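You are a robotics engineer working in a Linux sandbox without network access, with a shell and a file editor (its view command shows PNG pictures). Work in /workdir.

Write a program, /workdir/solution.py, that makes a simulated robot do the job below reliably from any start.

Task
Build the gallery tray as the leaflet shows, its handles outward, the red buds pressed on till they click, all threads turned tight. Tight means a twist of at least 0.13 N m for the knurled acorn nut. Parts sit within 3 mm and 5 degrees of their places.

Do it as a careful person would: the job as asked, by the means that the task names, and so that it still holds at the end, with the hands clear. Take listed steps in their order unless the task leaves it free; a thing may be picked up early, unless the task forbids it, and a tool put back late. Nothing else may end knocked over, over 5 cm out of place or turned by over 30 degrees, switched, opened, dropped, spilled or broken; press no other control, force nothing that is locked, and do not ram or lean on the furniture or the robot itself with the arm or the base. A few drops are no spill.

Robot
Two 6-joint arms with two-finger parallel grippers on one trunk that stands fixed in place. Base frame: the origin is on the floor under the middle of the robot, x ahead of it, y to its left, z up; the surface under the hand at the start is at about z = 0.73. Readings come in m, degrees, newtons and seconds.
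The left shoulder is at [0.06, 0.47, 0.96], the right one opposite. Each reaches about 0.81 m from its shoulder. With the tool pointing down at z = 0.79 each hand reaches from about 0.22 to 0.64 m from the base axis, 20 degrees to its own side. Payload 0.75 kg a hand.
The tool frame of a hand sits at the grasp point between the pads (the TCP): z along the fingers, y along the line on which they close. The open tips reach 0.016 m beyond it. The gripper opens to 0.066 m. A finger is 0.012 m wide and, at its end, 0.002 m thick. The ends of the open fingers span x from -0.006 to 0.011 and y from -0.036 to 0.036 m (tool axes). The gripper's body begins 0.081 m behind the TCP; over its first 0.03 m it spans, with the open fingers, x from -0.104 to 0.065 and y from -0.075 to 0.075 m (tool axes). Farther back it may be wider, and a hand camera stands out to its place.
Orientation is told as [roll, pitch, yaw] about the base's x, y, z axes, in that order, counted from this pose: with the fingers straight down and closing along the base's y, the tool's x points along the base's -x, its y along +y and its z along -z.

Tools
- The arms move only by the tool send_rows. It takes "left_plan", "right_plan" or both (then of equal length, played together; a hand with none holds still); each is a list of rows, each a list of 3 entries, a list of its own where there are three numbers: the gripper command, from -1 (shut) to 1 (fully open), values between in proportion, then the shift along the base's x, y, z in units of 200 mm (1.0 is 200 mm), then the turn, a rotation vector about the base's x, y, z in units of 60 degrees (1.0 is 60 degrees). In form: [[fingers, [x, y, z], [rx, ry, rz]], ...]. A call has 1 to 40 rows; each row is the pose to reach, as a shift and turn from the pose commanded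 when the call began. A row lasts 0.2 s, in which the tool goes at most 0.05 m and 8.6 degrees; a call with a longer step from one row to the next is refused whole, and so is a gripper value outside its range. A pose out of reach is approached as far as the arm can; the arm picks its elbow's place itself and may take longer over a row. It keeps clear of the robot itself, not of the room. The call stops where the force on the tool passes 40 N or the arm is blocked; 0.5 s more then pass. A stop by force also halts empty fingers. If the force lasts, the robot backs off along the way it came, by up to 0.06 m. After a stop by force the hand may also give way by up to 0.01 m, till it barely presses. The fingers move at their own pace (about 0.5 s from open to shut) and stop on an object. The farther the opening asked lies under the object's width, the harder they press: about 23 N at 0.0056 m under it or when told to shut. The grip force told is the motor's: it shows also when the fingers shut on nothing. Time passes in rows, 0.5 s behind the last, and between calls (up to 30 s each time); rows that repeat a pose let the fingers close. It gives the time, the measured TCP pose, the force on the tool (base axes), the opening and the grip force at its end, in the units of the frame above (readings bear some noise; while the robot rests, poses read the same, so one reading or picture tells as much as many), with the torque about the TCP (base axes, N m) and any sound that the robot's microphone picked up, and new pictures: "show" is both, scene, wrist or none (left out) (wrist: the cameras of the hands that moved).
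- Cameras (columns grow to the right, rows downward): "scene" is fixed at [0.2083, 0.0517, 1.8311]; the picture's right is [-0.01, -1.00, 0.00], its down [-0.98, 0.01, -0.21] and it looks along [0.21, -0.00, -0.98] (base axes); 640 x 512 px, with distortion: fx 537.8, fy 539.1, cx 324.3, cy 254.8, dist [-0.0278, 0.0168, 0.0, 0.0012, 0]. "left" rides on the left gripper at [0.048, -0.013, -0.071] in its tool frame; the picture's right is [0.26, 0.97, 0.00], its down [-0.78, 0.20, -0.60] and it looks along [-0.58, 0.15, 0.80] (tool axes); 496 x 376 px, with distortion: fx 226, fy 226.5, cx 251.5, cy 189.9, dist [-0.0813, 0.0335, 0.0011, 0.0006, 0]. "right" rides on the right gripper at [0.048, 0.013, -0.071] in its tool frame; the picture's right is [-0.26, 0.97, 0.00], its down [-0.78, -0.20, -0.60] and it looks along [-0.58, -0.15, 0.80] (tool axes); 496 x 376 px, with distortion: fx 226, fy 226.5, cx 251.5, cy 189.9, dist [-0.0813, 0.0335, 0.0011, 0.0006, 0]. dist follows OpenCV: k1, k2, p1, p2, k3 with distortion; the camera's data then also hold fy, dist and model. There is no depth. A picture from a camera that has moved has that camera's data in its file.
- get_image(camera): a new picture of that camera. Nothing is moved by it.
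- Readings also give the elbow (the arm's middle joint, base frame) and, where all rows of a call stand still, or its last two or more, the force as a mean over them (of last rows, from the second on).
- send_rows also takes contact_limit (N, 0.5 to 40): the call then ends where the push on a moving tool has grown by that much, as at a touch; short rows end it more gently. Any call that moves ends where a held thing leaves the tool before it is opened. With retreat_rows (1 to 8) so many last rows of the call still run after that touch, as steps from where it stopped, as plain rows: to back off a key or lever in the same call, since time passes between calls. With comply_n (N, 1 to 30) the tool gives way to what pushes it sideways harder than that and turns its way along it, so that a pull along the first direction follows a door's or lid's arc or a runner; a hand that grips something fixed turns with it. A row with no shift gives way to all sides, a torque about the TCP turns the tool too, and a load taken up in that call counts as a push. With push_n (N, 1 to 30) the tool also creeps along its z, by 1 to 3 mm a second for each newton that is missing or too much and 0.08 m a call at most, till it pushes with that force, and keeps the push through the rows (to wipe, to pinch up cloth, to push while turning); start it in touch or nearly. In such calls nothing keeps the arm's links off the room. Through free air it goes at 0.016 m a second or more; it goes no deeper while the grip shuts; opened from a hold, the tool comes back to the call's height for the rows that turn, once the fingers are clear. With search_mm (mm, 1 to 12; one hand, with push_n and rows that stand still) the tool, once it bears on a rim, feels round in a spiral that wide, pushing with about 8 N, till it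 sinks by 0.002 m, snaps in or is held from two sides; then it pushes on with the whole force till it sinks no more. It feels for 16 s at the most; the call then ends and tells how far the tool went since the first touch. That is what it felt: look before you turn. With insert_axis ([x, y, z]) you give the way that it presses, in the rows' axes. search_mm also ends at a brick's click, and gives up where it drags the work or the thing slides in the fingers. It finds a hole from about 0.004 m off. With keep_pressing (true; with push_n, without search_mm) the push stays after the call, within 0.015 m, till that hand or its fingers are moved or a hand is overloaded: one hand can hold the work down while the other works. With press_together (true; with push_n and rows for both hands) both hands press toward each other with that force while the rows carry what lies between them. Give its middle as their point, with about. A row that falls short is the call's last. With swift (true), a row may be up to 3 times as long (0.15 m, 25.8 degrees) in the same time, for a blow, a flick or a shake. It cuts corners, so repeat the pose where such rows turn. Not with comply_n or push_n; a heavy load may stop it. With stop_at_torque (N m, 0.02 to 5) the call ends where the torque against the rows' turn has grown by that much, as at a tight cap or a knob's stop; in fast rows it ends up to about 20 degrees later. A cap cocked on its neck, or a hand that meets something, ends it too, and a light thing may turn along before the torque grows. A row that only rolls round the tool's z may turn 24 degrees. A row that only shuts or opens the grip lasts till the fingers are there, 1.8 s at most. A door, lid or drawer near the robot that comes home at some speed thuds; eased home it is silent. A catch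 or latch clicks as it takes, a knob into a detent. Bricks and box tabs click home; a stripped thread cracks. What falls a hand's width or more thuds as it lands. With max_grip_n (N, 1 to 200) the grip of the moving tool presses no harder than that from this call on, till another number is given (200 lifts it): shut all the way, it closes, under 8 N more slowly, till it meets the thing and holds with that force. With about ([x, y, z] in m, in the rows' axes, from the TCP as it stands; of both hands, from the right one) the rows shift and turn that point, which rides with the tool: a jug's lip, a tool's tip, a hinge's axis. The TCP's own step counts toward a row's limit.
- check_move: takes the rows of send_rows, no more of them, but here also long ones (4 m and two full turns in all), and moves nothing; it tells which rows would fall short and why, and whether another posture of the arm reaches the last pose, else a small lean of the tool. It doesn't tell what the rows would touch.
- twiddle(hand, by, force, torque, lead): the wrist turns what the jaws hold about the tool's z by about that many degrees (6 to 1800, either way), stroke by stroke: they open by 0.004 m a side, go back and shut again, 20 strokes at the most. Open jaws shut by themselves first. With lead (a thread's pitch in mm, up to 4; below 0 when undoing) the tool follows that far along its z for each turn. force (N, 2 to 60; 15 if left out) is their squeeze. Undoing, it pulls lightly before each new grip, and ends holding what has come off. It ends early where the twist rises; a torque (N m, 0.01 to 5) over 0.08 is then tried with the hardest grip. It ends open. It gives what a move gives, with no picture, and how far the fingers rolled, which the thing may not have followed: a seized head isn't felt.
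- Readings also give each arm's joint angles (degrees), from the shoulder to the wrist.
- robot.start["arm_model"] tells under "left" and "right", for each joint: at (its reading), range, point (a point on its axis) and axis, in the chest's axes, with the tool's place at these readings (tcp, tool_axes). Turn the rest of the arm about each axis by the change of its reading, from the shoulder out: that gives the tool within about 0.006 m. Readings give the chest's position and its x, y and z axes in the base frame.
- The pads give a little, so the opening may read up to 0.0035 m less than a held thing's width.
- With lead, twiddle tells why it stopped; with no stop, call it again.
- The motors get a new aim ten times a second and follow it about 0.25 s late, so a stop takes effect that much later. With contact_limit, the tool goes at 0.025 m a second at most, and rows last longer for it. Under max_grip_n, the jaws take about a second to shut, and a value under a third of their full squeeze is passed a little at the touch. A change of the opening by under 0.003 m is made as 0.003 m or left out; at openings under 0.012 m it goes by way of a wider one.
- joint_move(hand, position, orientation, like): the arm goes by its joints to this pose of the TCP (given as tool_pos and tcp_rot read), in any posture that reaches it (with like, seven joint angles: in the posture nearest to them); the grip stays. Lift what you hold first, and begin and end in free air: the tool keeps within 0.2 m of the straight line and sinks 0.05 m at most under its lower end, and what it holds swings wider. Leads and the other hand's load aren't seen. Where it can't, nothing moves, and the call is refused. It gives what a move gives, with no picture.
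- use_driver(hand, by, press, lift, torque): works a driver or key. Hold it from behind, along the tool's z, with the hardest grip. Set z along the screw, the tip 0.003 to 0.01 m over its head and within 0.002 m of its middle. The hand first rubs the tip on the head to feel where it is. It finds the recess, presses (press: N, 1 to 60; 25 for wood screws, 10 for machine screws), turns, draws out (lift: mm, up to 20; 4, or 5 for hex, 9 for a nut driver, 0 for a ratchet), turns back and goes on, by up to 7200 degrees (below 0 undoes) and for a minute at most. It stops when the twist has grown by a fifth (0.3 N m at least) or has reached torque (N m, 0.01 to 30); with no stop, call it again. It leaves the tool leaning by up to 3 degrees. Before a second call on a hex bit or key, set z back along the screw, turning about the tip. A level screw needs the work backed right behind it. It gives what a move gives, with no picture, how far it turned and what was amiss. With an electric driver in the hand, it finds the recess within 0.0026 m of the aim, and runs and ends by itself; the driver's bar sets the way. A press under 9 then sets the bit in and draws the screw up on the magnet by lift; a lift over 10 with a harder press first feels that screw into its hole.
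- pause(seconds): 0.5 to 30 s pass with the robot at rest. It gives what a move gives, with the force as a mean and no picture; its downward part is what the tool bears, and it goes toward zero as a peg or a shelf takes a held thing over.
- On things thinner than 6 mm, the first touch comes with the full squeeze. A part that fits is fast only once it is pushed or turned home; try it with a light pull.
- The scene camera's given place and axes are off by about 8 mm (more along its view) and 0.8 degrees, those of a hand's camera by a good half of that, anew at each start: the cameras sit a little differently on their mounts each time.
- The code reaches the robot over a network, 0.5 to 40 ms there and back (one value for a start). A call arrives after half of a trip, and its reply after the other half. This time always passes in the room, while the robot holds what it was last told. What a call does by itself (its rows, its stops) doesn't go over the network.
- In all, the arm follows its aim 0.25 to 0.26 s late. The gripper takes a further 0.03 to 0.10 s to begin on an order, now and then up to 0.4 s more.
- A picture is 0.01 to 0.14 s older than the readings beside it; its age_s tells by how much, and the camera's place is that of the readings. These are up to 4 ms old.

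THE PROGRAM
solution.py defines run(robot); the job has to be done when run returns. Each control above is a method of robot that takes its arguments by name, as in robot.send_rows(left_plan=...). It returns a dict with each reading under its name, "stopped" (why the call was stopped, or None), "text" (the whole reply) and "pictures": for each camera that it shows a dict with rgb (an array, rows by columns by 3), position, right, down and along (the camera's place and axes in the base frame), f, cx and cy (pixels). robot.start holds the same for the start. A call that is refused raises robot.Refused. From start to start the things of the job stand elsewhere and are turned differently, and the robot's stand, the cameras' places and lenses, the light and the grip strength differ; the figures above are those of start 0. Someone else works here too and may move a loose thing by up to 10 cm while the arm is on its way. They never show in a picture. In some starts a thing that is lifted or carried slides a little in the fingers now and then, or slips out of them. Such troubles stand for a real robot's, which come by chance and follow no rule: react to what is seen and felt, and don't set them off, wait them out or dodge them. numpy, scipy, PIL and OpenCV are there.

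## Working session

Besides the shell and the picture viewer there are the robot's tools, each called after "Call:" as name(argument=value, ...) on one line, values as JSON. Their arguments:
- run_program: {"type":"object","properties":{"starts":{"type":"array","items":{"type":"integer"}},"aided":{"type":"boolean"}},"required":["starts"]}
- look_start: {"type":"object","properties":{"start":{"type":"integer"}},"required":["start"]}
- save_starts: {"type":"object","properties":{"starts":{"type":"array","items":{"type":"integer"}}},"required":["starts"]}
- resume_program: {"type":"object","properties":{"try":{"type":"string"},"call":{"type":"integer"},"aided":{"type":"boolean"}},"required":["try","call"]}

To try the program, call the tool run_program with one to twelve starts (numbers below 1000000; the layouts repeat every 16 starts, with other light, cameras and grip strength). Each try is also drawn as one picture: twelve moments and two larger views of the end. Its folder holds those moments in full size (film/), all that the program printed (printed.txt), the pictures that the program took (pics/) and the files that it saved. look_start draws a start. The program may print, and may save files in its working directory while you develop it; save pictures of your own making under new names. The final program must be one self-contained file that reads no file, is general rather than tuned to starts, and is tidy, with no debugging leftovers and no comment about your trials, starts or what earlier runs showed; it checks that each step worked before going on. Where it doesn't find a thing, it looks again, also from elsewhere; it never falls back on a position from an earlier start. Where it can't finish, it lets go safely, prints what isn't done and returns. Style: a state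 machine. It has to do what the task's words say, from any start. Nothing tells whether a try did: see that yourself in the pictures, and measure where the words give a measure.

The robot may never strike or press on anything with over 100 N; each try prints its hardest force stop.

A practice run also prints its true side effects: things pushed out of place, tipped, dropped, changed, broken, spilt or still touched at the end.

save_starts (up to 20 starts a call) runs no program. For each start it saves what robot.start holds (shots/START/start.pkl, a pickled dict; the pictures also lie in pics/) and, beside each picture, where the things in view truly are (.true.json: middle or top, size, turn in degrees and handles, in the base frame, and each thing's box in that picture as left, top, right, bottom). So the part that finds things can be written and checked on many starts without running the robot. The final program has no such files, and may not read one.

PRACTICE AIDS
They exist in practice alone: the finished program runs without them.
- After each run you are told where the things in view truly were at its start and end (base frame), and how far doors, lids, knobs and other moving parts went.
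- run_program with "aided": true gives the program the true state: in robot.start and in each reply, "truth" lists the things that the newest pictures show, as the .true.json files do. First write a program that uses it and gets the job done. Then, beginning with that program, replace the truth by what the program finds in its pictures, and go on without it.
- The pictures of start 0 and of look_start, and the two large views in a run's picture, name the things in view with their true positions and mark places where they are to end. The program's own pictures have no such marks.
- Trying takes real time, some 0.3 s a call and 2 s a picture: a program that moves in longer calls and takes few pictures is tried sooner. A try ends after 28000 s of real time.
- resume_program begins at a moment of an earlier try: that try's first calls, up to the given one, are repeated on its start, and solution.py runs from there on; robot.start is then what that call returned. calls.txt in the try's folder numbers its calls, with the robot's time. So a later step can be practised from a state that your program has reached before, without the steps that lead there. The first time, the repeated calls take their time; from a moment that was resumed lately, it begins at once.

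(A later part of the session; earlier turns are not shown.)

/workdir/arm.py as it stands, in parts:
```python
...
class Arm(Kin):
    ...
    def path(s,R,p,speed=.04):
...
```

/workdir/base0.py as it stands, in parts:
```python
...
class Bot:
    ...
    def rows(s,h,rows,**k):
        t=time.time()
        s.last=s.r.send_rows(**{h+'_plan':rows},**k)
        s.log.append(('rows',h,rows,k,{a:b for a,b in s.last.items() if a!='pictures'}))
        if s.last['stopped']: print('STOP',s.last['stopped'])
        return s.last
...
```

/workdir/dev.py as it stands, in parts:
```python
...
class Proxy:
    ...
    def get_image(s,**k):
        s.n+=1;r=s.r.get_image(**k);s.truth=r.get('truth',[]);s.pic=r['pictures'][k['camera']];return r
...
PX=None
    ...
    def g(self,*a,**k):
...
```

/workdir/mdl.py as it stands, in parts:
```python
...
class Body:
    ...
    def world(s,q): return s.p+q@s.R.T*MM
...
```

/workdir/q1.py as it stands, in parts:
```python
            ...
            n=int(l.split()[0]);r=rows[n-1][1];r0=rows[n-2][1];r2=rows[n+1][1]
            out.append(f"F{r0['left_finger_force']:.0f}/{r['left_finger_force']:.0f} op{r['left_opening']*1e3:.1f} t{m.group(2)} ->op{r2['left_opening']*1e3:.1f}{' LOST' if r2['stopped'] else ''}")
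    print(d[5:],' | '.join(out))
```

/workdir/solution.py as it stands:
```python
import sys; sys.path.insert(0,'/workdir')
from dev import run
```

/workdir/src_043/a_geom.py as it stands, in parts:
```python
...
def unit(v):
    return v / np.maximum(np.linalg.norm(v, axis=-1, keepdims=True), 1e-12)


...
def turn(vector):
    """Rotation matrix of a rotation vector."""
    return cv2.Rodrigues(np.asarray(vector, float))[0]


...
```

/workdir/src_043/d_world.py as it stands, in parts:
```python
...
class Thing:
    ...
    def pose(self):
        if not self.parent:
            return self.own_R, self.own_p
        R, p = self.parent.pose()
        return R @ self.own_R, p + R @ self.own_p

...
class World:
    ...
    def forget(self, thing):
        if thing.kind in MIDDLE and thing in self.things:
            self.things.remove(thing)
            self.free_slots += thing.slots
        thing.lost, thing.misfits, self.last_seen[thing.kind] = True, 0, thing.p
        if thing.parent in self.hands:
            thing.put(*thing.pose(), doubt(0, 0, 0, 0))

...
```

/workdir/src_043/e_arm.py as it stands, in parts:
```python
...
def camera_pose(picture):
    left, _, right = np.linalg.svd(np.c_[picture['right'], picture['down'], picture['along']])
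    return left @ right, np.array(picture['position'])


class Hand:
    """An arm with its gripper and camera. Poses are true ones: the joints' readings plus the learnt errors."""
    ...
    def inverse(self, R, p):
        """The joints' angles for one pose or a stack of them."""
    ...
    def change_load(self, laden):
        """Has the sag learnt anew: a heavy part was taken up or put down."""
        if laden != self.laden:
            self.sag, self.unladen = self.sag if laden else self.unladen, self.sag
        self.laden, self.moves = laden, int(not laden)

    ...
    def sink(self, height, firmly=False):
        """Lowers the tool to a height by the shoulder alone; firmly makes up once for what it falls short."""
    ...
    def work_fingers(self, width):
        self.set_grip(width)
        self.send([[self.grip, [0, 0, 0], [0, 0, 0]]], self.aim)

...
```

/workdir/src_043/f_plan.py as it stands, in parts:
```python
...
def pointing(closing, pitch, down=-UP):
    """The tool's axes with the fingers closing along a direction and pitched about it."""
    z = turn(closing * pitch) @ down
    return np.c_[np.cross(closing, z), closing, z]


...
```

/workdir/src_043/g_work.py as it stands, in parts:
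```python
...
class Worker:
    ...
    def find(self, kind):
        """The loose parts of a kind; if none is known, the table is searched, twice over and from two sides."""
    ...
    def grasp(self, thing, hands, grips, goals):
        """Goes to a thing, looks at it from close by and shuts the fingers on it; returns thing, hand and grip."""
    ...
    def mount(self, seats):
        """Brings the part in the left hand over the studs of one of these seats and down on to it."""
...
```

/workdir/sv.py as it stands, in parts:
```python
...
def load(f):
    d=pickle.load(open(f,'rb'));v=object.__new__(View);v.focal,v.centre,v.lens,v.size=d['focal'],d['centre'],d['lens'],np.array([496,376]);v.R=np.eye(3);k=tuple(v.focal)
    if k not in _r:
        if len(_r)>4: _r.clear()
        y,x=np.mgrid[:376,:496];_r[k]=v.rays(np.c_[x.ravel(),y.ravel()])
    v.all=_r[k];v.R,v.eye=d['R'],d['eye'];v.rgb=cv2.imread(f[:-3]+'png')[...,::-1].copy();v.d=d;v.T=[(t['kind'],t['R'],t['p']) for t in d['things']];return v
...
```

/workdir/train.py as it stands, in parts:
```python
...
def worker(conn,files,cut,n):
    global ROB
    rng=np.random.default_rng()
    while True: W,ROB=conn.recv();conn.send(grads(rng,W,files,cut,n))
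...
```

```bash
cd /workdir; sed -n '1,40p;215,330p' src/f_plan.py
```

```text
# ---------------------------------------------------------------- planning

Grip = namedtuple('Grip', 'cost R p pad closing width hold entry', defaults=[np.zeros(3)])
TIP = np.array([4.2, 0, 16.2]) * MM
# Large parts: where they are pinched (mm), along which own axis, how wide they are there and the fingers open (mm).
PINCHES = {
    'frame': [((0, 72 * s, 32), 1, 5.2, 22) for s in (1, -1)],
    'plate': [((0, 91.5 * s, 2.6), 1, 2.1, 14) for s in (1, -1)] + [((131.5 * s, 0, 3.5), 0, 2.1, 16) for s in (1, -1)],
    'rail': [((0, 71.8 * s, 1), 1, 14.6, 26) for s in (1, -1)] + [((114.6 * s, 0, 1), 0, 20.4, 32) for s in (1, -1)],
    'handle': [((0, 0, 1.5), 0, 19.2, 25.5)] + [((0, 42 * s, 1.5), 0, 19.2, 28) for s in (1, -1)],
    'handle upside down': [((0, y, 6.5), 0, 19.2, 30) for y in (0, 42, -42)],
    'handle on edge': [((0, y, 4), 2, 8, 18) for y in (0, 42, -42)],
}
# Heavy parts: the least and the most (degrees) by which they droop from the pinch, as the grip is strong or weak.
DROOP = {'frame': (4, 9), 'plate': (1, 23), 'rail': (0, 2)}
# Small parts: the height on their axis that meets this point of the pads (tool axes, mm), to move or to mount them.
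MOVING_HOLD = {'baluster': (15, (4.5, 0, 11)), 'nut': (9, (4.5, 0, 11)), 'rosette': (4, (4.2, 0, 13)),
               'bud': (8, (4.5, 0, 11))}
MOUNTING_HOLD = {'baluster': (20, (3, 0, 11)), 'nut': (7, (.5, 0, 11)), 'rosette': (4, (4, 0, 13.3)),
                 'bud': (7, (3, 0, 11))}
# Rolls at which a handle may be let go, with their costs: it then stands, leans on its loop or lies on edge.
RELEASE_ROLLS = {0: 0, 8: .3, -20: .4, -40: .8, 41: 3.5, 85: 4, 115: 4.5, -90: 7}
SKEWS = (0, 22, -22, 44, -44)
RIGHTS_ITSELF = {'baluster': 18, 'nut': 28, 'rosette': 28, 'bud': 24}
# The cost of putting a thing down in the tray's way, on the rail's battens or where the rail is to be handed on.
KEEPING_FREE = {'way': 7, 'battens': 9, 'rail': 2}
# The room wanted by fingers on the plate over the frame, where a stud ends in the finger's hollow back.
ASTRIDE = -12 * MM
STROKE = 164 * DEG
STUD_REACH = .576
LIFTING_REACH = .615
BODY_FACE = np.array([(x, y, -80) for x in (-100, -60, -20, 20, 60) for y in (-70, -25, 25, 70)]
                     + [(65, y, -59) for y in (-25, 25)]) * MM
MAP_CORNER, MAP_STEP, MAP_SHAPE = np.array([0, -.9]), 3 * MM, (340, 620)


def gripper_gap(points, opening):
    """How far points (tool axes) stay from the fingers and from the gripper's body and camera."""
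        the fingers turn it as they shut."""
        height, pad = (MOUNTING_HOLD if mounting else MOVING_HOLD)[thing.kind]
        across, length = 2 * RADIUS[thing.kind], HEIGHT[thing.kind]
        axis = UP if upright(thing) else thing.R[:, 2]
        at, along = thing.middle + axis * (height * MM - length / 2), level(heading(axis))
        slants = (0,) if mounting else (0, 14, -14, 26, -26, 36, -36, 45, -45)

        def grip(cost, R, at, hold, spare, edge, skew=0):
            tool, width = rot_z(skew * DEG) @ R, hold + spare * MM
            if skew:
                width = np.ptp(thing.cloud() @ tool[:, 1]) + spare * MM
            p = at - tool @ (pad - np.array([edge, 0, 0])) * MM
            return Grip(cost + bool(skew) * (2 + abs(skew) / 30), tool, p, at, R[:, 1], width, hold)

        if upright(thing) or axis[2] < -.97 and not mounting:
            tools = [(pointing(level(yaw * DEG), pitch * DEG), (pitch / 80) ** 2, 0)
                     for yaw in range(0, 360, 15) for pitch in slants]
        elif mounting:
            return
        else:
            tools = [(turn(along * lean * DEG) @ pointing(side * np.cross(UP, along), pitch * DEG),
                      (pitch / 80) ** 2 + abs(lean) / 14, skew) for side in (1, -1) for pitch in range(-48, 49, 6)
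                     for lean, skew in product((0, 16, -16), SKEWS) if not skew or pitch % 12 == 0]
        margins = ((13, 0, 0), (7, 0, .4), (7, 3.5, .8))[:2 if mounting else 3]
        for (R, cost, skew), (spare, edge, dearer) in product(tools, margins):
            if not skew or edge:
                yield grip(cost + dearer, R, at, across, spare, edge, skew)
        if abs(axis[2]) < .65 and thing.kind != 'rosette':
            for side, pitch, skew in product((1, -1), slants, SKEWS):
                for spare, edge, dearer in ((10, 0, 1), (7, 3.5, 1.8))[bool(skew):]:
                    R = pointing(side * along, pitch * DEG)
                    end_to_end = grip(dearer + abs(pitch) / 60, R, thing.middle, length, spare, edge, skew)
                    yield end_to_end._replace(closing=side * axis)

    def large_grips(self, thing, pinches, leans=(0,)):
        R, p = thing.pose()
        pad = TIP - UP * 5 * MM * (thing.kind == 'frame')
        pitches = (0, 8, -8, 16, -16, 24, -24, 32, -32)[:5 if thing.kind == 'plate' else 9]
        for (place, axis, hold, width), side, pitch, lean in product(pinches, (1, -1), pitches, leans):
            at, closing, down = p + R @ place * MM, side * R[:, axis], R[:, 0 if axis == 2 else 2]
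            tool = turn(unit(np.cross(UP, at - p)) * lean * DEG) @ pointing(closing, pitch * DEG,
                                                                            -down * np.sign(down[2]))
            cost = (pitch / (12 if thing.kind == 'plate' else 28)) ** 2 + lean / 40
            cost += 1.8 * (thing.kind == 'handle' and place[1] != 0 or thing.kind == 'rail' and axis == 0)
            lift = UP * 4.9 * MM * abs(np.sin(pitch * DEG))
            yield Grip(cost, tool, at + lift - tool @ pad, at, closing, width * MM, hold * MM)

    def loop_grips(self, handle):
        """Grips on the apex of a handle's loop, which is round, so that the handle may lie at any roll."""
        R, p = handle.pose()
        at, across = p + R @ LOOP_APEX * MM, unit(np.cross(UP, R[:, 1]))
        depth = np.clip(at[2] - self.world.floor_at(at) - 1 * MM, 3.5 * MM, 8 * MM)
        for side, pitch, lean in product((1, -1), (0, 15, -15), (0, 12, -12, 24, -24)[:5 if depth > 7 * MM else 3]):
            tool = turn(np.cross(across, UP) * lean * DEG) @ pointing(side * across, pitch * DEG)
            cost = 1.5 * upright(handle) + (pitch / 20) ** 2 + (lean / 20) ** 2
            yield Grip(cost, tool, at - tool @ (TIP - depth * UP), at, tool[:, 1], 19 * MM, 8.5 * MM)

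    def handle_grips(self, handle, mounting):
        across, _, up = handle.R[2]
        if up > .8 and abs(across) < .25:
            pinches = PINCHES['handle']
        elif mounting or up > -.8 and abs(across) < .8:
            pinches = []
        else:
            pinches = PINCHES['handle upside down' if up < -.8 else 'handle on edge']
        return [*self.large_grips(handle, pinches), *(() if mounting else self.loop_grips(handle))]

    def grips(self, thing, mounting):
        if thing.kind in RADIUS:
            return self.small_grips(thing, mounting)
        if thing.kind == 'handle':
            return self.handle_grips(thing, mounting)
        sides = 4 if thing.kind == 'rail' and not mounting else 2
        return self.large_grips(thing, PINCHES[thing.kind][:sides], (0,) if tilt_of(thing.R) < 4 * DEG else (0, 8, 16))

    def best_pick(self, thing, hands, grips, goals):
        """The cheapest (cost, hand, grip) that can take the thing and bring it to one of the goals, or None."""
        obstacles, grips = self.obstacles(thing), list(grips)
        if not grips:
            return None
        Rs, ps = np.array([g.R for g in grips]), np.array([g.p for g in grips])
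        variety = sum(.8 * ((Rs * R).sum((1, 2)) > 1 + 2 * np.cos(25 * DEG)) for R in thing.spurned)
        options = [(cost + grip.cost, hand, grip) for hand in hands for cost, grip in zip(
            hand.effort(Rs, ps, hand.joints) + hand.effort(Rs, ps + .1 * UP) / 2 + variety, grips) if cost < np.inf]
        best, least = (np.inf,), goals.least if goals else 0
        wanted = ASTRIDE if thing.kind == 'plate' and not thing.parent and thing.p[2] > MAT_TOP + .02 else 6 * MM
        for cost, hand, grip in sorted(options, key=lambda option: option[0]):
            if cost + least >= best[0]:
                break
            grip = self.off_the_floor(grip._replace(cost=cost))
            grip = self.with_entry(grip, obstacles.points) if thing.kind in MIDDLE else grip
            cost = grip.cost + self.crowding(grip.R, grip.p, grip.width, obstacles.points, wanted)
            start = hand.solve(grip.R, grip.p)
            if thing.kind == 'frame':
                cost += max(72 - hand.solve(grip.R, grip.p + .06 * UP)[2] / DEG, 0) / 14
                cost += 10 * norm(self.haul(hand, thing.p))
                corners = thing.cloud()[abs(CLOUDS['frame'][:, 0]) > .1]
                cost += 200 * max(6 * MM - gripper_gap((corners - grip.p) @ grip.R, grip.width), 0)
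            if thing.kind == 'handle':
                by_loop = (grip.pad - thing.p) @ thing.R[:, 2] > 10 * MM
                rest = thing.cloud()[(CLOUDS['handle'][:, 2] > 10 * MM) != by_loop]
                cost += 600 * max(2 * MM - gripper_gap((rest - grip.p) @ grip.R, grip.width), 0)
            if cost + least < best[0]:
                if goals:
                    poses = [drooped(*thing.pose(), grip.pad, degrees) for degrees in DROOP.get(thing.kind, [0])]
                    cost += max(self.best_goal(hand, grip.R.T @ R, (p - grip.p) @ grip.R, grip.hold, goals, start,
                                               obstacles)[0] for R, p in poses)
                best = (cost, hand, grip) if cost < best[0] else best
        return best if best[0] < np.inf else None

    def best_goal(self, hand, own_R, own_p, hold, goals, start, obstacles):
        """The cheapest of the goals for a thing held like this: cost, the tool's pose and the goal's index."""
        Rs, ps, costs = goals.tool_poses(own_R, own_p)
        lowest = (Rs[:, 2] @ gripper_corners(hold)[8:].T).min(1) + ps[:, 2]
        costs, best = np.where(lowest > MAT_TOP, costs, np.inf), (np.inf, None, None, None)
        open_ = np.flatnonzero(costs < np.inf)
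```

```bash
cd /workdir; ls runs/043_start87/pics | tail -8; cat > q2.py <<'E'
import json,glob,pickle,numpy as np
from d2 import *
np.set_printoptions(linewidth=200,suppress=True,precision=3)
job=pickle.load(open('runs/044_start87/ck/0055.pkl','rb'))[0];h=job.worker.left
for f in sorted(glob.glob('runs/043_start87/pics/*left.json'))[-3:]:
    d=json.load(open(f));R,p=camera_pose(d);R=R@h.mount[0].T;p=p-R@h.mount[1]
    print(f,p,R[:,2],R[:,1],h.inverse(R,p)/DEG)
    for dz in (-.025,.0,.05,.1,.15): print('   ',dz,h.inverse(R,p+dz*UP)/DEG)
E
python q2.py; cat d2.py; cat src/h_job.py
```

```text
166_left.json
166_left.png
173_left.json
173_left.png
180_left.json
180_left.png
183_left.json
183_left.png
runs/043_start87/pics/173_left.json [0.428 0.341 0.806] [ 0.131 -0.287 -0.949] [ 0.98  -0.106  0.167] [  11.785   19.025  120.505   28.176   32.522 -108.567]
    -0.025 [  11.785   22.923  120.894   31.792   28.807 -112.768]
    0.0 [  11.785   19.025  120.505   28.176   32.522 -108.567]
    0.05 [  11.785   12.041  118.499   22.938   40.644 -102.063]
    0.1 [ 11.785   6.34  114.903  19.559  49.315 -97.3  ]
    0.15 [ 11.785   2.073 109.778  17.374  58.227 -93.615]
runs/043_start87/pics/180_left.json [0.487 0.33  0.897] [ 0.155  0.123 -0.98 ] [ 0.485 -0.874 -0.033] [  22.526   19.904   95.649  -11.619   59.349 -123.111]
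    -0.025 [  22.526   22.08    97.527  -12.154   55.382 -122.12 ]
    0.0 [  22.526   19.904   95.649  -11.619   59.349 -123.111]
    0.05 [  22.526   16.46    90.683  -10.801   67.599 -124.937]
    0.1 [  22.526   14.332   84.009  -10.275   76.254 -126.628]
    0.15 [  22.526   13.683   75.36   -10.01    85.406 -128.285]
runs/043_start87/pics/183_left.json [0.599 0.318 0.786] [ 0.005  0.283 -0.959] [ 0.993 -0.117 -0.029] [ 21.202  59.596  46.461 -15.632  80.123 -72.202]
    -0.025 [ 21.202  62.01   46.597 -15.767  77.669 -71.499]
    0.0 [ 21.202  59.596  46.461 -15.632  80.123 -72.202]
    0.05 [ 21.202  55.836  44.089 -15.432  86.032 -73.855]
    0.1 [ 21.202  53.861  38.305 -15.424  93.512 -75.918]
    0.15 [ 21.202  55.398  25.755 -15.887 104.12  -78.921]
from dev import *
import glob,__main__
class Obj: pass
class Arm: pass
__main__.Obj,__main__.Arm=Obj,Arm
def ld(f): 
    job=pickle.load(open(f,'rb'))[0];upgrade(job);return job,job.world,job.planner,job.worker
if __name__=='__main__':
  for f in sys.argv[1:]:
    job,W,P,w=ld(f);t=W.known('plate')[0];h=w.left;goals=P.seat_goals(w.frame,job.open_seats('plate'));ob=P.obstacles(t)
    print(f,short(w.frame),heading(w.frame.R[:,0])/DEG,short(t),'effort',P.plate_effort(*w.frame.pose()))
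    for g in P.grips(t,True):
        e=h.effort(g.R,g.p)
        if e==np.inf: continue
        out=[]
        for d in(1,12,23):
            R,p=drooped(*t.pose(),g.pad,d);Rs,ps,_=goals.tool_poses(g.R.T@R,(p-g.p)@g.R);k=np.argmin(P.span(ps))
            out.append('%.1f q%s/%d c%.1f'%(P.best_goal(h,g.R.T@R,(p-g.p)@g.R,g.hold,goals,h.solve(g.R,g.p),ob)[0],np.round(h.solve(Rs[k],ps[k])/DEG).astype(int)[1:],h.solve(Rs[k],ps[k]+goals.rise*UP)[2]/DEG,P.crowding(Rs[k],ps[k],g.hold+.006,ob.points,.001)))
        print(short(g.pad),'%.1f %.1f %.1f'%(g.cost,e,P.crowding(g.R,P.off_the_floor(g).p,g.width,ob.points)),out)


# ---------------------------------------------------------------- the job

NUT_OPENING = 26 * MM
# The point of the tool that is set on the nut's axis, at the height of its seat.
NUT_HOLD = np.array([1, 0, 23.2]) * MM
PITCH, THREAD = 1 * MM, 6 * MM
FREE_TURN = 2090 * DEG
# Twists (N m) as the wrist reads them, which is with about 0.075 of its own friction.
FIRM, TIGHT, AMPLY_TIGHT = .18, .225, .27


class Job:
    """The state machine. Each state does one piece of work, checks it and names the next state."""

    STEPS = ('baluster', 'rail', 'handle', 'nut', 'rosette', 'bud')
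    PATIENCE = {'survey': 3, 'make_room': 30, 'plate': 10, 'draw': 20, 'baluster': 50, 'rail': 16, 'handle': 26,
                'nut': 50, 'rosette': 26, 'bud': 30, 'check': 4}

    def __init__(self, robot):
        self.worker, self.seats, self.state, self.visits = Worker(robot), tray_seats(), 'survey', Counter()
        self.world, self.planner, self.hand = self.worker.world, self.worker.planner, self.worker.left

    def run(self):
        try:
            while self.state != 'done':
                self.step()
        except Stuck as reason:
            print(f'Giving up: {reason}.')
        finally:
            self.finish()

    def step(self):
        self.visits[self.state] += 1
        self.worker.subject = None
        if self.visits[self.state] > self.PATIENCE[self.state]:
            raise Stuck(f'the step "{self.state}" does not work out')
        try:
            if self.state != 'survey':
                self.account_for_large_parts()
            self.state = self.assemble(self.state) if self.state in self.STEPS else getattr(self, self.state)()
        except (Setback, ValueError) as setback:
            print(f'Setback in step "{self.state}": {setback}.')
            self.worker.blame()
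            self.recover()

    def account_for_large_parts(self):
        if not self.world.known('frame'):
            self.relocate()
        for kind in ('plate', 'rail'):
            if not self.world.known(kind):
                self.worker.find(kind)

    def relocate(self):
        """Finds the frame again. What was meanwhile taken for loose parts round about it may be its own."""
        frame = self.worker.find('frame')[0]
        for thing in self.world.loose(*MIDDLE):
            if (abs((thing.middle - frame.p) @ frame.R)[:2] < (.18, .14)).all():
                self.world.forget(thing)
        self.worker.inspect(frame.p, 2)
        self.state = 'draw' if self.seats[0].done else self.state

    def needs_drawing(self):
        return not self.planner.workable(self.worker.frame) and self.seats[0].part.failures < 4

    def recover(self):
        for _ in range(3):
            try:
                return self.worker.free_hands()
            except (Setback, ValueError) as setback:
                print(f'Setback while freeing the hands: {setback}.')

    def finish(self):
        if self.state != 'done':
            self.recover()
        for hand in self.world.hands:
            try:
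                self.worker.park(hand)
            except Setback as setback:
                print(f'The {hand.side} hand could not be parked: {setback}.')
        missing = Counter(seat.kind for seat in self.seats if not seat.done)
        print('Not done: ' + ', '.join(f'{count} x {kind}' for kind, count in missing.items()) if missing else
              'The tray is built.')

    def open_seats(self, kind):
        return [seat for seat in self.seats if seat.kind == kind and not seat.done]

    def vacant_seats(self, kind):
        return [seat for seat in self.seats if seat.kind == kind and not seat.part]

    def survey(self):
        self.worker.survey()
        self.worker.search(lambda: all(len(self.world.known(kind)) >= count for kind, count in COUNT.items()),
                           self.world.mat.p)
        for rail in self.world.known('rail'):
            self.planner.kept_free['battens'] = rail.cloud()
        return 'make_room'

    def cleared(self, purpose, outline):
        """Whether nothing lies within an outline that is to be kept free; else one thing is taken out of it."""
        self.planner.kept_free[purpose] = outline
        blockers = [thing for thing in self.planner.blockers(outline) if thing.failures < 3]
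        if blockers:
            kind = blockers[0].kind
            self.worker.transfer([thing for thing in blockers if thing.kind == kind], self.planner.handy(kind))
            self.worker.subject.failures += self.worker.subject in self.planner.blockers(outline)
        return not blockers

    def make_room(self):
        """Sets the frame where it can take the plate, and clears the way on from there."""
        frame = self.worker.frame
        R, p = self.planner.staging_place(frame)
        place = (R, p) if self.planner.stud_span(R, p) < STUD_REACH else self.planner.building_place((R, p))
        self.planner.kept_free['rail'] = self.planner.relay_place(place)
        if not self.cleared('way', self.planner.way((R, p), place)):
            return 'make_room'
        if self.planner.takes_plate(frame):
            return 'plate'
        haul = self.planner.haul(self.hand, frame.p)
        if haul.any() and not self.cleared('way', np.r_[frame.cloud(), frame.cloud() + 1.3 * haul]):
            return 'make_room'
        self.worker.transfer([frame], lambda axes, middles: 25 * np.linalg.norm(middles - p, axis=1)
                             + 4 * abs(axes[:, 0] @ R[:, 1]))
        self.worker.inspect(frame.p, 1)
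        return 'make_room'

    def plate(self):
        if not self.planner.takes_plate(self.worker.frame):
            return 'make_room'
        self.mount_large('plate')
        return 'draw' if self.seats[0].done else 'plate'

    def draw(self):
        """Draws frame and plate to where the left hand reaches every stud from straight above."""
        frame = self.worker.frame
        if not self.needs_drawing():
            self.planner.kept_free['way'] = self.planner.way(frame.pose())
            return self.STEPS[0]
        place = self.planner.building_place(frame.pose())
        if self.cleared('way', self.planner.way(frame.pose(), place)):
            self.worker.drag(self.seats[0].part, *place)
        return 'draw'

    def assemble(self, kind):
        for seat in self.seats:
            if seat.unchecked and seat.part:
                self.confirm(seat, self.worker.look_at(seat.part, 0))
        if not self.open_seats(kind):
            return (*self.STEPS, 'check')[self.STEPS.index(kind) + 1]
        if self.needs_drawing():
            return 'draw'
        seat = min(self.open_seats(kind), key=lambda s: s.failures - 1.5 * bool(s.part))
        if seat.part:
            (self.tighten if kind == 'nut' else self.press_on_top)(seat)
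        else:
            (self.mount_small if kind in RADIUS else self.mount_large)(kind)
        return kind

    def ready_part(self, kind):
        """A part that the left hand can take and mount, and its goals; if there is none, one is moved nearer."""
        def goals(_):
            return self.planner.seat_goals(self.worker.frame, self.vacant_seats(kind))

        parts = self.worker.find(kind)
        plans = [(self.planner.best_pick(t, [self.hand], self.planner.grips(t, True), goals(t)), t) for t in parts]
        cost, part = min(((plan[0] + t.failures if plan else np.inf, t) for plan, t in plans), key=lambda e: e[0])
        if cost < 2.2 + .3 * self.visits[kind] / COUNT[kind] or kind == 'plate' and cost < np.inf:
            return part, goals
        if kind != 'rail' or self.cleared('rail', self.planner.relay_place(self.worker.frame.pose())):
            self.worker.transfer(parts, self.planner.handy(kind))
            self.worker.subject.failures, self.worker.subject.spurned = 0, []
        return None, None

    def note_seated(self, kind):
        for thing in self.world.loose(kind):
            for seat in self.open_seats(kind):
                if self.worker.seated(thing, seat):
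                    self.worker.attach(thing, seat)
                    self.planner.kept_free.pop(kind, None)
                    return True
        return False

    def mount_large(self, kind):
        worker = self.worker
        worker.find(kind)
        if self.note_seated(kind):
            return
        part, goals = self.ready_part(kind)
        if not part:
            return
        worker.pick(part, [self.hand], True, goals)
        fitting = worker.mount(self.open_seats(kind))
        fitting.push_home()
        self.hand.caught = False
        worker.let_go(self.hand, 6 * MM, .06)
        fitting.look()
        if not self.note_seated(kind):
            worker.inspect(part.p - .03 * UP, 2)
            if not self.note_seated(kind):
                raise Setback(f'the {kind} is not down on its seat')

    def look_on_seats(self, kind):
        """Whether a small part that is missing turns out to be on one of its seats."""
        for seat in self.vacant_seats(kind):
            self.worker.attach(self.world.add(kind, *self.worker.frame.pose(), doubt(0, 0, 0, 0)), seat)
            seat.part.loosen(doubt(0, 3 * (not seat.fast), 0, 0))
            try:
                fit = self.worker.look_at(seat.part, self.visits[kind])
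            except Setback:
                fit = None
            if fit and fit.size > 12 and fit.share > .6:
                seat.turned = FREE_TURN
                return True
            self.vacate(seat)
        return False

    def vacate(self, seat):
        self.world.forget(seat.part)
        seat.part, seat.fast, seat.empty_grips = None, seat.kind not in ('nut', 'bud'), 0

    def mount_small(self, kind):
        if not self.world.loose(kind) and self.look_on_seats(kind):
            return
        part, goals = self.ready_part(kind)
        if not part:
            return
        hand, worker = self.hand, self.worker
        worker.pick(part, [hand], True, goals)
        hand.clicks = 0
        fitting = worker.mount(self.vacant_seats(kind))
        seat, part = fitting.seat, hand.held
        try:
            if kind == 'nut':
                seat.turned, seat.firm_strokes = hand.joints[5] + STROKE, 0
                hand.roll(seat.turned)
            elif kind == 'bud':
                seat.fast = self.press_till_click((14, 20))
            else:
                fitting.push_home()
            hand.relax()
        finally:
            hand.held, hand.caught, seat.unchecked = None, False, True
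            worker.attach(part, seat)
        if kind == 'nut':
            part.own_p = part.own_p + (THREAD - PITCH) * UP
            self.tighten(seat)
        else:
            self.leave(seat)

    def press_till_click(self, depths):
        for depth in depths:
            if not self.hand.clicks:
                self.hand.press(depth * MM)
        return self.hand.clicks > 0

    def confirm(self, seat, fit):
        """Opens a seat again if its part is missed, and neither this fit nor one from three more sides shows it."""
        missed = False
        for count in range(4):
            if count:
                fit = self.worker.look_at(seat.part, count)
            if fit and fit.size > 8 and fit.present > .2:
                break
            missed = missed or bool(fit and fit.size > 12)
        else:
            if missed:
                self.vacate(seat)
                raise Setback(f'the {seat.kind} is not on its stud')
        seat.unchecked = False

    def leave(self, seat):
        """Lets go of a small part on its seat and checks from above that it is there."""
        self.worker.let_go(self.hand, 7 * MM, max(seat.top - seat.p[2], HEIGHT[seat.kind]) + .015)
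        self.confirm(seat, self.worker.look(self.hand).get(seat.part))

    def regrip(self, seat):
        """Turns the open fingers back, above the handle's loop, and shuts them on the nut."""
        hand, worker = self.hand, self.worker

        def pose():
            R, p = worker.frame.R @ DOWN, worker.frame.p + worker.frame.R @ seat.p
            R = R @ rot_z(hand.solve(R, p)[5] - STROKE)
            return R, p - R @ NUT_HOLD, p

        R, p, base = pose()
        hand.work_fingers(NUT_OPENING)
        if norm(hand.p - p) < .012:
            hand.go((hand.R, np.r_[p[:2], p[2] + 9 * MM], .006))
        else:
            worker.use(hand)
            worker.travel(hand, R @ rot_z(20 * DEG), p + .022 * UP)
        hand.roll(hand.joints[5] - STROKE)
        seat.part.loosen(doubt(0, .7, 0, 0))
        worker.frame.loosen(doubt(.6, 0, 0, .3))
        worker.look(hand)
        R, p, base = pose()
        hand.settle(R, p + 8 * MM * UP, 3 * MM, 2)
        hand.line_up(NUT_HOLD[None], base[None], .6 * MM)
        hand.sink(p[2], firmly=True)
        if hand.p[2] > p[2] + 3 * MM:
            raise Setback('the fingers do not get down beside the nut')
        hand.work_fingers(None)

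    def tighten(self, seat):
        """Turns a nut that is on its thread: in whole strokes while it must run free, then by steps till tight."""
        hand, nut = self.hand, seat.part
        for _ in range(12):
            self.regrip(seat)
            seat.empty_grips = (seat.empty_grips + 1) * (hand.opening < 14 * MM)
            if seat.empty_grips:
                break
            start, turned = hand.joints[5], seat.turned
            seat.turned = max(turned, FREE_TURN)
            if turned < FREE_TURN - 15 * DEG:
                hand.roll(min(start + STROKE, FREE_TURN - turned))
            peak, firm_steps = hand.twist, 0
            while hand.joints[5] > 5 * DEG - STROKE and peak < AMPLY_TIGHT and firm_steps < 3:
                firm_steps += peak > FIRM
                hand.roll(min((12 if hand.twist < FIRM - .03 else 5) * DEG, hand.joints[5] + STROKE), 6 * DEG)
                peak = max(peak, hand.twist)
            seat.turned = turned + start - hand.joints[5]
            nut.own_p = np.r_[nut.own_p[:2], seat.p[2] + max(THREAD - PITCH * seat.turned / (2 * np.pi), 0)]
            seat.firm_strokes += firm_steps == 3
            seat.fast = peak > AMPLY_TIGHT or firm_steps == 3 and peak > TIGHT or seat.firm_strokes > 2
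            if seat.fast:
                break
        self.leave(seat)
        if seat.empty_grips > 1:
            self.vacate(seat)
            raise Setback('the fingers find no nut on the stud')

    def press_on_top(self, seat):
        """Presses a bud that stands on its stud with the shut fingers till it clicks."""
        hand, frame = self.hand, self.worker.frame
        goals = self.planner.seat_goals(frame, [seat])
        own_p = TIP + UP * (HEIGHT['bud'] + 3 * MM)
        _, R, p, _ = self.planner.best_goal(hand, DOWN, own_p, 0, goals, hand.joints, Obstacles([]))
        if R is None:
            raise Setback('the bud is out of reach')
        self.worker.use(hand)
        hand.set_grip(None)
        self.worker.travel(hand, R, p + 5 * MM * UP)
        hand.line_up(TIP[None], (p + R @ TIP)[None], .6 * MM)
        hand.clicks, seat.failures = 0, seat.failures + 1
        hand.sink(p[2] - 6 * MM)
        seat.fast = self.press_till_click((14, 22, 30))
        hand.go((R, p + 6 * MM * UP, .008))
        hand.set_grip(.03)
        self.leave(seat)

    def check(self):
        """Looks at the parts that hold the tray together once more."""
        for seat in self.seats:
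            if seat.kind in ('nut', 'bud') and seat.part:
                self.confirm(seat, self.worker.look_at(seat.part, 0))
        return 'done' if all(seat.done for seat in self.seats) else 'nut'


def run(robot):
    Job(robot).run()
```

```bash
cd /workdir; cat > x1.py <<'E'
"""experiment: plate holds with different leans"""
from dev import *
import dev
def experiment(job,variants):
    w=job.worker;h=w.left;P=w.planner;PX=dev.PX
    for lean,carry,two in variants:
      try:
        t=w.find('plate')[0]
        def grips(t):
            R,p=t.pose()
            s=-np.sign(R[0,1])
            for side in (1,-1):
                at=p+R@np.array([0,91.5*s,8.])*MM;closing=side*R[:,1]
                tool=turn(unit(np.cross(UP,at-p))*lean*DEG)@pointing(closing,0,-R[:,2])
                yield Grip(0,tool,at-tool@(TIP-UP*5.4*MM),at,closing,14*MM,4.2*MM)
        wf=Hand.work_fingers
        def shut(self,width):
            if width is None and two:
                wf(self,two*MM);self.sink(self.p[2]-2*MM)
            wf(self,width)
        Hand.work_fingers=shut
        try: t,h,g=w.grasp(t,[h],grips,lambda t:None)
        finally: Hand.work_fingers=wf
        R,p=h.pose();op0=h.opening;pad=g.pad;start=(R,p)
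        h.change_load(True)
        rel=turn(unit(np.cross(UP,pad-t.p))*(carry-lean)*DEG);R2,p2=rel@R,pad+rel@(p-pad)
        out=[]
        def note():
            r=PX.get_image(camera='left');u=[u for u in r['truth'] if 'plate' in u['name']]
            out.append('op%.1f t%.1f z%.0f'%(h.opening*1e3,u[0]['tilt'],u[0]['centre'][2]*1e3) if u else 'op%.1f'%(h.opening*1e3))
        note()
        try:
            h.go((R2,p2+.05*UP,.006));note()
            for k in range(2):
                h.go((R2,p2+.1*UP,.01));h.go((R2,p2+[0,-.06,.1],.02));h.go((R2,p2+.05*UP,.013));note()
            h.go((R2,p2+.01*UP,.006),touching=True);h.go((R,p-.006*UP,.003),touching=True)
        except Setback as e: out.append('LOST '+str(e)[:20])
        print('lean',lean,'carry',carry,'two',two,'F',PX.last['left_finger_force'],' | '.join(out))
        h.work_fingers(.016);h.change_load(False);h.go((R,np.r_[h.p[:2],.86],.012))
        w.world.forget(t)
      except Setback as e: print('setback',lean,e)
E
cat > x1run.py <<'E'
import sys;sys.path.insert(0,'/workdir')
import json,dev,x1
def run(robot):
    cfg=json.load(open('/workdir/cfg.json'))
    def go(self): x1.experiment(self,cfg['variants'])
    dev.Job.run=go
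    dev.run(robot,cfg)
E
cp x1run.py solution.py; ls runs/044_start87/ck | head -12
echo '{"resume":"/workdir/runs/044_start87/ck/0055.pkl","steps":0,"variants":[[16,16,0],[22,22,0],[10,12,0],[16,16,9],[28,28,0],[0,22,0]]}' > cfg.json
```

```text
0000.pkl
0028.pkl
0041.pkl
0055.pkl
0069.pkl
0086.pkl
0102.pkl
0119.pkl
0135.pkl
0152.pkl
0167.pkl
0187.pkl
```

Call:
resume_program(try="044_start87", call=55, aided=true)

```text
start 87: the program ran to its end; ended at 268 s after 123 calls; force stops 0; side effects: none; picture: runs/045_start87/film.png
truly, at the start (base frame, m): cast foot frame middle [0.59, 0.045, 0.779], turned -90.0 degrees; chased oblong plate middle [0.59, 0.338, 0.747], turned -90.0 degrees; baluster middle [0.453, 0.175, 0.755], turned -90.0 degrees; baluster middle [0.362, 0.093, 0.755], turned -64.0 degrees; baluster middle [0.363, 0.283, 0.755], turned -147.0 degrees; baluster middle [0.331, 0.241, 0.738], turned -82.0 degrees; baluster middle [0.401, 0.168, 0.755], turned 3.0 degrees; baluster middle [0.337, 0.321, 0.738], turned 91.0 degrees; gallery rail middle [0.59, -0.252, 0.751], turned -90.0 degrees; scroll handle middle [0.412, -0.39, 0.756], turned -56.0 degrees; scroll handle middle [0.437, 0.449, 0.756], turned 179.0 degrees; rosette middle [0.468, -0.077, 0.744], turned -60.0 degrees; rosette middle [0.355, -0.02, 0.741], turned 13.0 degrees; knurled acorn nut middle [0.391, 0.023, 0.749], turned -171.0 degrees; knurled acorn nut middle [0.436, -0.247, 0.749], turned 172.0 degrees; knurled acorn nut middle [0.473, -0.167, 0.749], turned -59.0 degrees
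truly, at the end (base frame, m): cast foot frame middle [0.59, 0.045, 0.779], turned -90.0 degrees; chased oblong plate middle [0.578, 0.335, 0.747], turned -92.0 degrees; baluster middle [0.398, 0.226, 0.755], turned -105.0 degrees; baluster middle [0.362, 0.093, 0.755], turned -64.0 degrees; baluster middle [0.363, 0.283, 0.755], turned -147.0 degrees; baluster middle [0.331, 0.241, 0.738], turned -82.0 degrees; baluster middle [0.401, 0.168, 0.755], turned 3.0 degrees; baluster middle [0.337, 0.321, 0.738], turned 91.0 degrees; gallery rail middle [0.59, -0.252, 0.751], turned -90.0 degrees; scroll handle middle [0.412, -0.39, 0.756], turned -56.0 degrees; scroll handle middle [0.376, 0.427, 0.756], turned 180.0 degrees; rosette middle [0.468, -0.077, 0.744], turned -60.0 degrees; rosette middle [0.355, -0.02, 0.741], turned 13.0 degrees; knurled acorn nut middle [0.391, 0.026, 0.749], turned 99.0 degrees; knurled acorn nut middle [0.436, -0.245, 0.749], turned 83.0 degrees; knurled acorn nut middle [0.47, -0.168, 0.749], turned -148.0 degrees
lean 16 carry 16 two 0 F 24.9 op5.1 t0.0 z747 | op5.1 t2.0 z789 | op5.5 t1.0 z796 | op5.5 t2.0 z796
lean 22 carry 22 two 0 F 19.5 op6.2 t0.0 z747 | op8.6 t14.0 z770 | LOST stopped in row 6 (le
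lean 10 carry 12 two 0 F 24.9 op4.3 t0.0 z747 | op5.5 t6.0 z782 | op5.5 t5.0 z791 | op5.5 t5.0 z789
lean 16 carry 16 two 9 F 25.0 op5.1 t0.0 z747 | op5.1 t2.0 z788 | op5.5 t1.0 z797 | op5.5 t2.0 z794
lean 28 carry 28 two 0 F 19.2 op7.0 t0.0 z747 | LOST stopped in row 5 (le
lean 0 carry 22 two 0 F 19.5 op2.7 t0.0 z747 | op5.1 t8.0 z804 | op5.1 t8.0 z812 | LOST stopped in row 5 (le
state plate calls 178 sim 268s real 371s cpu 8s setbacks 0
```

```bash
cd /workdir; for r in 042_start68 042_start70 042_start72 040_start57 038_start51 042_start73 042_start74 042_start76; do echo $r $(grep -m1 "===== plate" runs/$r/trace.txt); done
echo '{"resume":"/workdir/runs/044_start87/ck/0055.pkl","steps":0,"variants":[[13,15,0],[13,15,0],[8,15,0],[18,18,0],[13,12,0],[0,12,0]]}' > cfg.json; sed -i 's/for k in range(2):/for k in range(3):/' x1.py
```

```text
042_start68 28 41.2 ===== plate
042_start70 68 106.5 ===== plate
042_start72 59 113.8 ===== plate
040_start57 41 73.0 ===== plate
038_start51 176 281.8 ===== plate
042_start73 43 75.2 ===== plate
042_start74 104 178.4 ===== plate
042_start76 52 89.2 ===== plate
```

Call:
resume_program(try="044_start87", call=55, aided=true)

```text
start 87: the program ran to its end; ended at 334 s after 164 calls; force stops 0; side effects: none; picture: runs/046_start87/film.png
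truly, at the start (base frame, m): cast foot frame middle [0.59, 0.045, 0.779], turned -90.0 degrees; chased oblong plate middle [0.59, 0.338, 0.747], turned -90.0 degrees; baluster middle [0.453, 0.175, 0.755], turned -90.0 degrees; baluster middle [0.362, 0.093, 0.755], turned -64.0 degrees; baluster middle [0.363, 0.283, 0.755], turned -147.0 degrees; baluster middle [0.331, 0.241, 0.738], turned -82.0 degrees; baluster middle [0.401, 0.168, 0.755], turned 3.0 degrees; baluster middle [0.337, 0.321, 0.738], turned 91.0 degrees; gallery rail middle [0.59, -0.252, 0.751], turned -90.0 degrees; scroll handle middle [0.412, -0.39, 0.756], turned -56.0 degrees; scroll handle middle [0.437, 0.449, 0.756], turned 179.0 degrees; rosette middle [0.468, -0.077, 0.744], turned -60.0 degrees; rosette middle [0.355, -0.02, 0.741], turned 13.0 degrees; knurled acorn nut middle [0.391, 0.023, 0.749], turned -171.0 degrees; knurled acorn nut middle [0.436, -0.247, 0.749], turned 172.0 degrees; knurled acorn nut middle [0.473, -0.167, 0.749], turned -59.0 degrees
truly, at the end (base frame, m): cast foot frame middle [0.59, 0.045, 0.779], turned -90.0 degrees; chased oblong plate middle [0.607, 0.342, 0.747], turned -89.0 degrees; baluster middle [0.398, 0.226, 0.755], turned -105.0 degrees; baluster middle [0.362, 0.093, 0.755], turned -64.0 degrees; baluster middle [0.363, 0.283, 0.755], turned -147.0 degrees; baluster middle [0.331, 0.241, 0.738], turned -82.0 degrees; baluster middle [0.401, 0.168, 0.755], turned 3.0 degrees; baluster middle [0.337, 0.321, 0.738], turned 91.0 degrees; gallery rail middle [0.59, -0.252, 0.751], turned -90.0 degrees; scroll handle middle [0.412, -0.39, 0.756], turned -56.0 degrees; scroll handle middle [0.376, 0.427, 0.756], turned 180.0 degrees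; rosette middle [0.468, -0.077, 0.744], turned -60.0 degrees; rosette middle [0.355, -0.02, 0.741], turned 13.0 degrees; knurled acorn nut middle [0.391, 0.026, 0.749], turned 99.0 degrees; knurled acorn nut middle [0.436, -0.245, 0.749], turned 83.0 degrees; knurled acorn nut middle [0.47, -0.168, 0.749], turned -148.0 degrees
lean 13 carry 15 two 0 F 25.2 op4.7 t0.0 z747 | op5.5 t3.0 z786 | op5.5 t2.0 z795 | op5.5 t3.0 z794 | op5.5 t3.0 z793
lean 13 carry 15 two 0 F 25.8 op4.7 t0.0 z747 | op5.5 t3.0 z785 | op5.5 t3.0 z796 | op5.5 t4.0 z793 | op5.5 t4.0 z792
lean 8 carry 15 two 0 F 24.8 op3.9 t0.0 z747 | op5.5 t3.0 z786 | op5.5 t2.0 z794 | op5.5 t3.0 z795 | op5.5 t3.0 z794
lean 18 carry 18 two 0 F 25.0 op5.5 t0.0 z747 | op5.5 t2.0 z788 | op5.9 t1.0 z798 | op5.9 t1.0 z796 | op5.9 t1.0 z796
lean 13 carry 12 two 0 F 25.0 op4.7 t0.0 z747 | op5.1 t6.0 z782 | op5.5 t5.0 z790 | op5.5 t6.0 z790 | op5.5 t6.0 z788
lean 0 carry 12 two 0 F 24.9 op4.7 t0.0 z747 | op5.5 t5.0 z784 | op5.5 t5.0 z792 | op5.5 t5.0 z793 | op5.5 t6.0 z790
state plate calls 219 sim 334s real 450s cpu 9s setbacks 0
```

```bash
cd /workdir; ./tt 046_start87 188 222 200 | head -50; python - <<'E'
import pickle
for n,k,r in pickle.load(open('/workdir/runs/046_start87/rows.pkl','rb')):
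    if 196<n<208: print(n,r['left_tcp_rot'],r['left_tool_pos'],r['left_opening'])
E
```

```text
 188 286.2 go l 1 [505.7 339.6 768.6] miss [0. 0.7 1.1] [0. -0.2 0.4] T op5.1 Fz-0
 189 288.3 go l 1 [505.5 339.6 752.5] miss [1.7 -0.4 5.6] [-0.3 -0.2 0.2] T op4.7 Fz9
 190 289.9 fingers [0.016] -> 15.6
 191 292.6 go l 1 [507.2 339.6 860. ] miss [1.2 0.6 0.1] [0.1 -0.5 -0.1] op15.6 Fz-3
 191 292.6 forget [plate@[600 336 740]]
 192 294.7 go l 1 [580.8 358. 888.3] miss [0. 1.3 -0.2] [0.4 0.3 -0. ] op65.9 Fz-0
 193 294.7 look l 193 fram:0.39/14X | frame[0.1 -0.5 -0.1]t0/0
 193 294.7 grasp [plate@[600 337 741],[left]]
 194 298.9 go l 2 [508.4 339.5 783.6] miss [-1.2 -1.2 -0.1] [-0.1 0.1 -0.5] op14.4 Fz3
 195 298.9 look l 195 plat:0.93/114 hand:0.06/35X balu:0.22/37X | 
 196 300.7 go l 1 [509. 339.8 763.8] miss [-0.1 1.1 0.1] [0.1 0.1 -0. ] op14.4 Fz2
 197 301.6 line_up 0.4 [-0.2 0.4 0. ] h5.8
 199 303.9 sink 757.3 miss 1.1 off [4.6 2.4 -0.4] op14.4 Fz7
 200 304.8 fingers [] -> 4.7
 202 307.5 go l 1 [511.8 341.8 809.1] miss [-4.4 0.1 -6.5] [0.1 0.9 -0.1] op5.5 Fz-6
 204 309.7 go l 1 [511.8 341.8 859.1] miss [1. -0.3 2.4] [0.1 -0.4 -0.2] op5.5 Fz-7
 205 311.2 go l 1 [511.8 281.8 859.1] miss [-0.4 -0.5 1.3] [-0.1 -0. -0. ] op5.5 Fz-2
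 206 313.5 go l 1 [511.8 341.8 809.1] miss [0.2 -0.9 0.8] [0.1 0.1 0.1] op5.5 Fz-1
 208 315.5 go l 1 [511.8 341.8 859.1] miss [-1.1 1. -0.8] [0.1 0.3 0.1] op5.5 Fz-8
 209 317.2 go l 1 [511.8 281.8 859.1] miss [-0.9 -1.1 -0.1] [0. 0. 0.3] op5.5 Fz-3
 210 319.5 go l 1 [511.8 341.8 809.1] miss [1.7 0.7 2.2] [0.1 -0.3 -0.2] op5.5 Fz-1
 212 321.5 go l 1 [511.8 341.8 859.1] miss [-0.6 -0.6 -1.4] [0.1 0. -0.3] op5.5 Fz-7
 213 323.0 go l 1 [511.8 281.8 859.1] miss [-0.2 -0.2 -0.1] [-0.3 -0.1 -0.1] op5.5 Fz-3
 214 325.1 go l 1 [511.8 341.8 809.1] miss [1. 1.3 0.5] [0. 0. 0.] op5.5 Fz-1
 216 327.4 go l 1 [511.8 341.8 769.1] miss [0.6 -1. 0.8] [-0. -0. -0.] T op5.5 Fz0
 217 329.6 go l 1 [514.1 341.9 752.3] miss [3.5 -1.1 6.2] [-0.1 -0.7 -0.1] T op2.7 Fz6
 218 331.3 fingers [0.016] -> 16.0
 219 334.1 go l 1 [518. 340.5 860. ] miss [-0.8 -0.1 0.5] [-0.1 -0.1 -0.1] op16.0 Fz-3
 219 334.1 forget [plate@[601 337 740]]
197 [0.8, 0.1, 89.6] [0.5103, 0.3413, 0.7651] 0.0144
198 [0.6, -0.1, 89.7] [0.5135, 0.3441, 0.7603] 0.0148
199 [0.9, -0.1, 89.7] [0.5127, 0.344, 0.7589] 0.0144
200 [0.8, -0.1, 88.8] [0.5133, 0.3437, 0.7588] 0.0047
202 [-10.3, -0.9, 88.9] [0.5069, 0.3444, 0.802] 0.0055
204 [-11.6, -0.8, 88.8] [0.5121, 0.344, 0.8609] 0.0055
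205 [-11.3, -0.8, 89.0] [0.511, 0.2845, 0.8599] 0.0055
206 [-11.1, -0.9, 89.1] [0.5115, 0.3435, 0.8093] 0.0055
```

```bash
cd /workdir; sed -i 's/for k in range(3):/for k in range(2):/' x1.py; echo '{"resume":"/workdir/runs/042_start68/ck/0028.pkl","steps":0,"variants":[[12,15,0],[12,15,0],[16,18,0],[8,15,0],[20,20,0],[0,12,0]]}' > cfg.json
```

```text
(no output)
```

Call:
resume_program(try="042_start68", call=28, aided=true)

```text
start 68: the program ran to its end; ended at 206 s after 122 calls; force stops 1, the hardest at 40 N; side effects: none; picture: runs/047_start68/film.png
truly, at the start (base frame, m): cast foot frame middle [0.54, 0.095, 0.779], turned -90.0 degrees; chased oblong plate middle [0.54, 0.388, 0.747], turned -90.0 degrees; baluster middle [0.403, 0.225, 0.755], turned -90.0 degrees; baluster middle [0.325, 0.241, 0.755], turned -26.0 degrees; baluster middle [0.352, 0.344, 0.755], turned 171.0 degrees; baluster middle [0.301, 0.059, 0.745], turned -31.0 degrees; baluster middle [0.298, 0.189, 0.745], turned 63.0 degrees; baluster middle [0.39, 0.381, 0.755], turned -179.0 degrees; gallery rail middle [0.54, -0.202, 0.751], turned -90.0 degrees; scroll handle middle [0.375, -0.297, 0.756], turned 179.0 degrees; scroll handle middle [0.341, 0.496, 0.756], turned -35.0 degrees; rosette middle [0.403, -0.04, 0.744], turned -90.0 degrees; rosette middle [0.305, -0.048, 0.741], turned 116.0 degrees; knurled acorn nut middle [0.33, 0.001, 0.749], turned 119.0 degrees; knurled acorn nut middle [0.381, -0.198, 0.749], turned 134.0 degrees; knurled acorn nut middle [0.289, -0.131, 0.739], turned -108.0 degrees
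truly, at the end (base frame, m): cast foot frame middle [0.54, 0.095, 0.779], turned -90.0 degrees; chased oblong plate middle [0.545, 0.384, 0.747], turned -91.0 degrees; baluster middle [0.403, 0.225, 0.755], turned -90.0 degrees; baluster middle [0.325, 0.241, 0.755], turned -26.0 degrees; baluster middle [0.352, 0.344, 0.755], turned 171.0 degrees; baluster middle [0.301, 0.059, 0.745], turned -31.0 degrees; baluster middle [0.298, 0.189, 0.745], turned 63.0 degrees; baluster middle [0.39, 0.381, 0.755], turned -179.0 degrees; gallery rail middle [0.54, -0.202, 0.751], turned -90.0 degrees; scroll handle middle [0.375, -0.297, 0.756], turned 179.0 degrees; scroll handle middle [0.341, 0.496, 0.756], turned -36.0 degrees; rosette middle [0.403, -0.04, 0.744], turned -90.0 degrees; rosette middle [0.305, -0.049, 0.741], turned 116.0 degrees; knurled acorn nut middle [0.332, 0.002, 0.749], turned 30.0 degrees; knurled acorn nut middle [0.383, -0.196, 0.749], turned 45.0 degrees; knurled acorn nut middle [0.289, -0.131, 0.739], turned -108.0 degrees
lean 12 carry 15 two 0 F 20.5 op4.5 t0.0 z747 | op6.2 t7.0 z780 | op6.3 t7.0 z787 | op6.4 t8.0 z786
lean 12 carry 15 two 0 F 21.3 op4.5 t0.0 z747 | op6.2 t8.0 z778 | op6.4 t8.0 z786 | op6.5 t9.0 z784
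setback 16 stopped in row 1 (left hand): the force on the tool passed its limit at 40 N (the readings are from after the stop); the commanded pose is now the measured one
lean 8 carry 15 two 0 F 21.0 op3.9 t0.0 z747 | op6.3 t8.0 z779 | op6.4 t7.0 z786 | op6.5 t8.0 z785
lean 20 carry 20 two 0 F 21.1 op6.0 t0.0 z747 | op6.6 t4.0 z786 | op6.7 t4.0 z791 | op6.8 t4.0 z791
lean 0 carry 12 two 0 F 16.2 op2.7 t0.0 z747 | op6.8 t14.0 z769 | LOST stopped in row 5 (le
state plate calls 150 sim 206s real 248s cpu 7s setbacks 0
```

```bash
cd /workdir; echo '{"resume":"/workdir/runs/042_start73/ck/0043.pkl","steps":0,"variants":[[12,12,0],[12,4,0],[16,12,0],[8,8,0],[12,12,0]]}' > cfg.json
```

```text
(no output)
```

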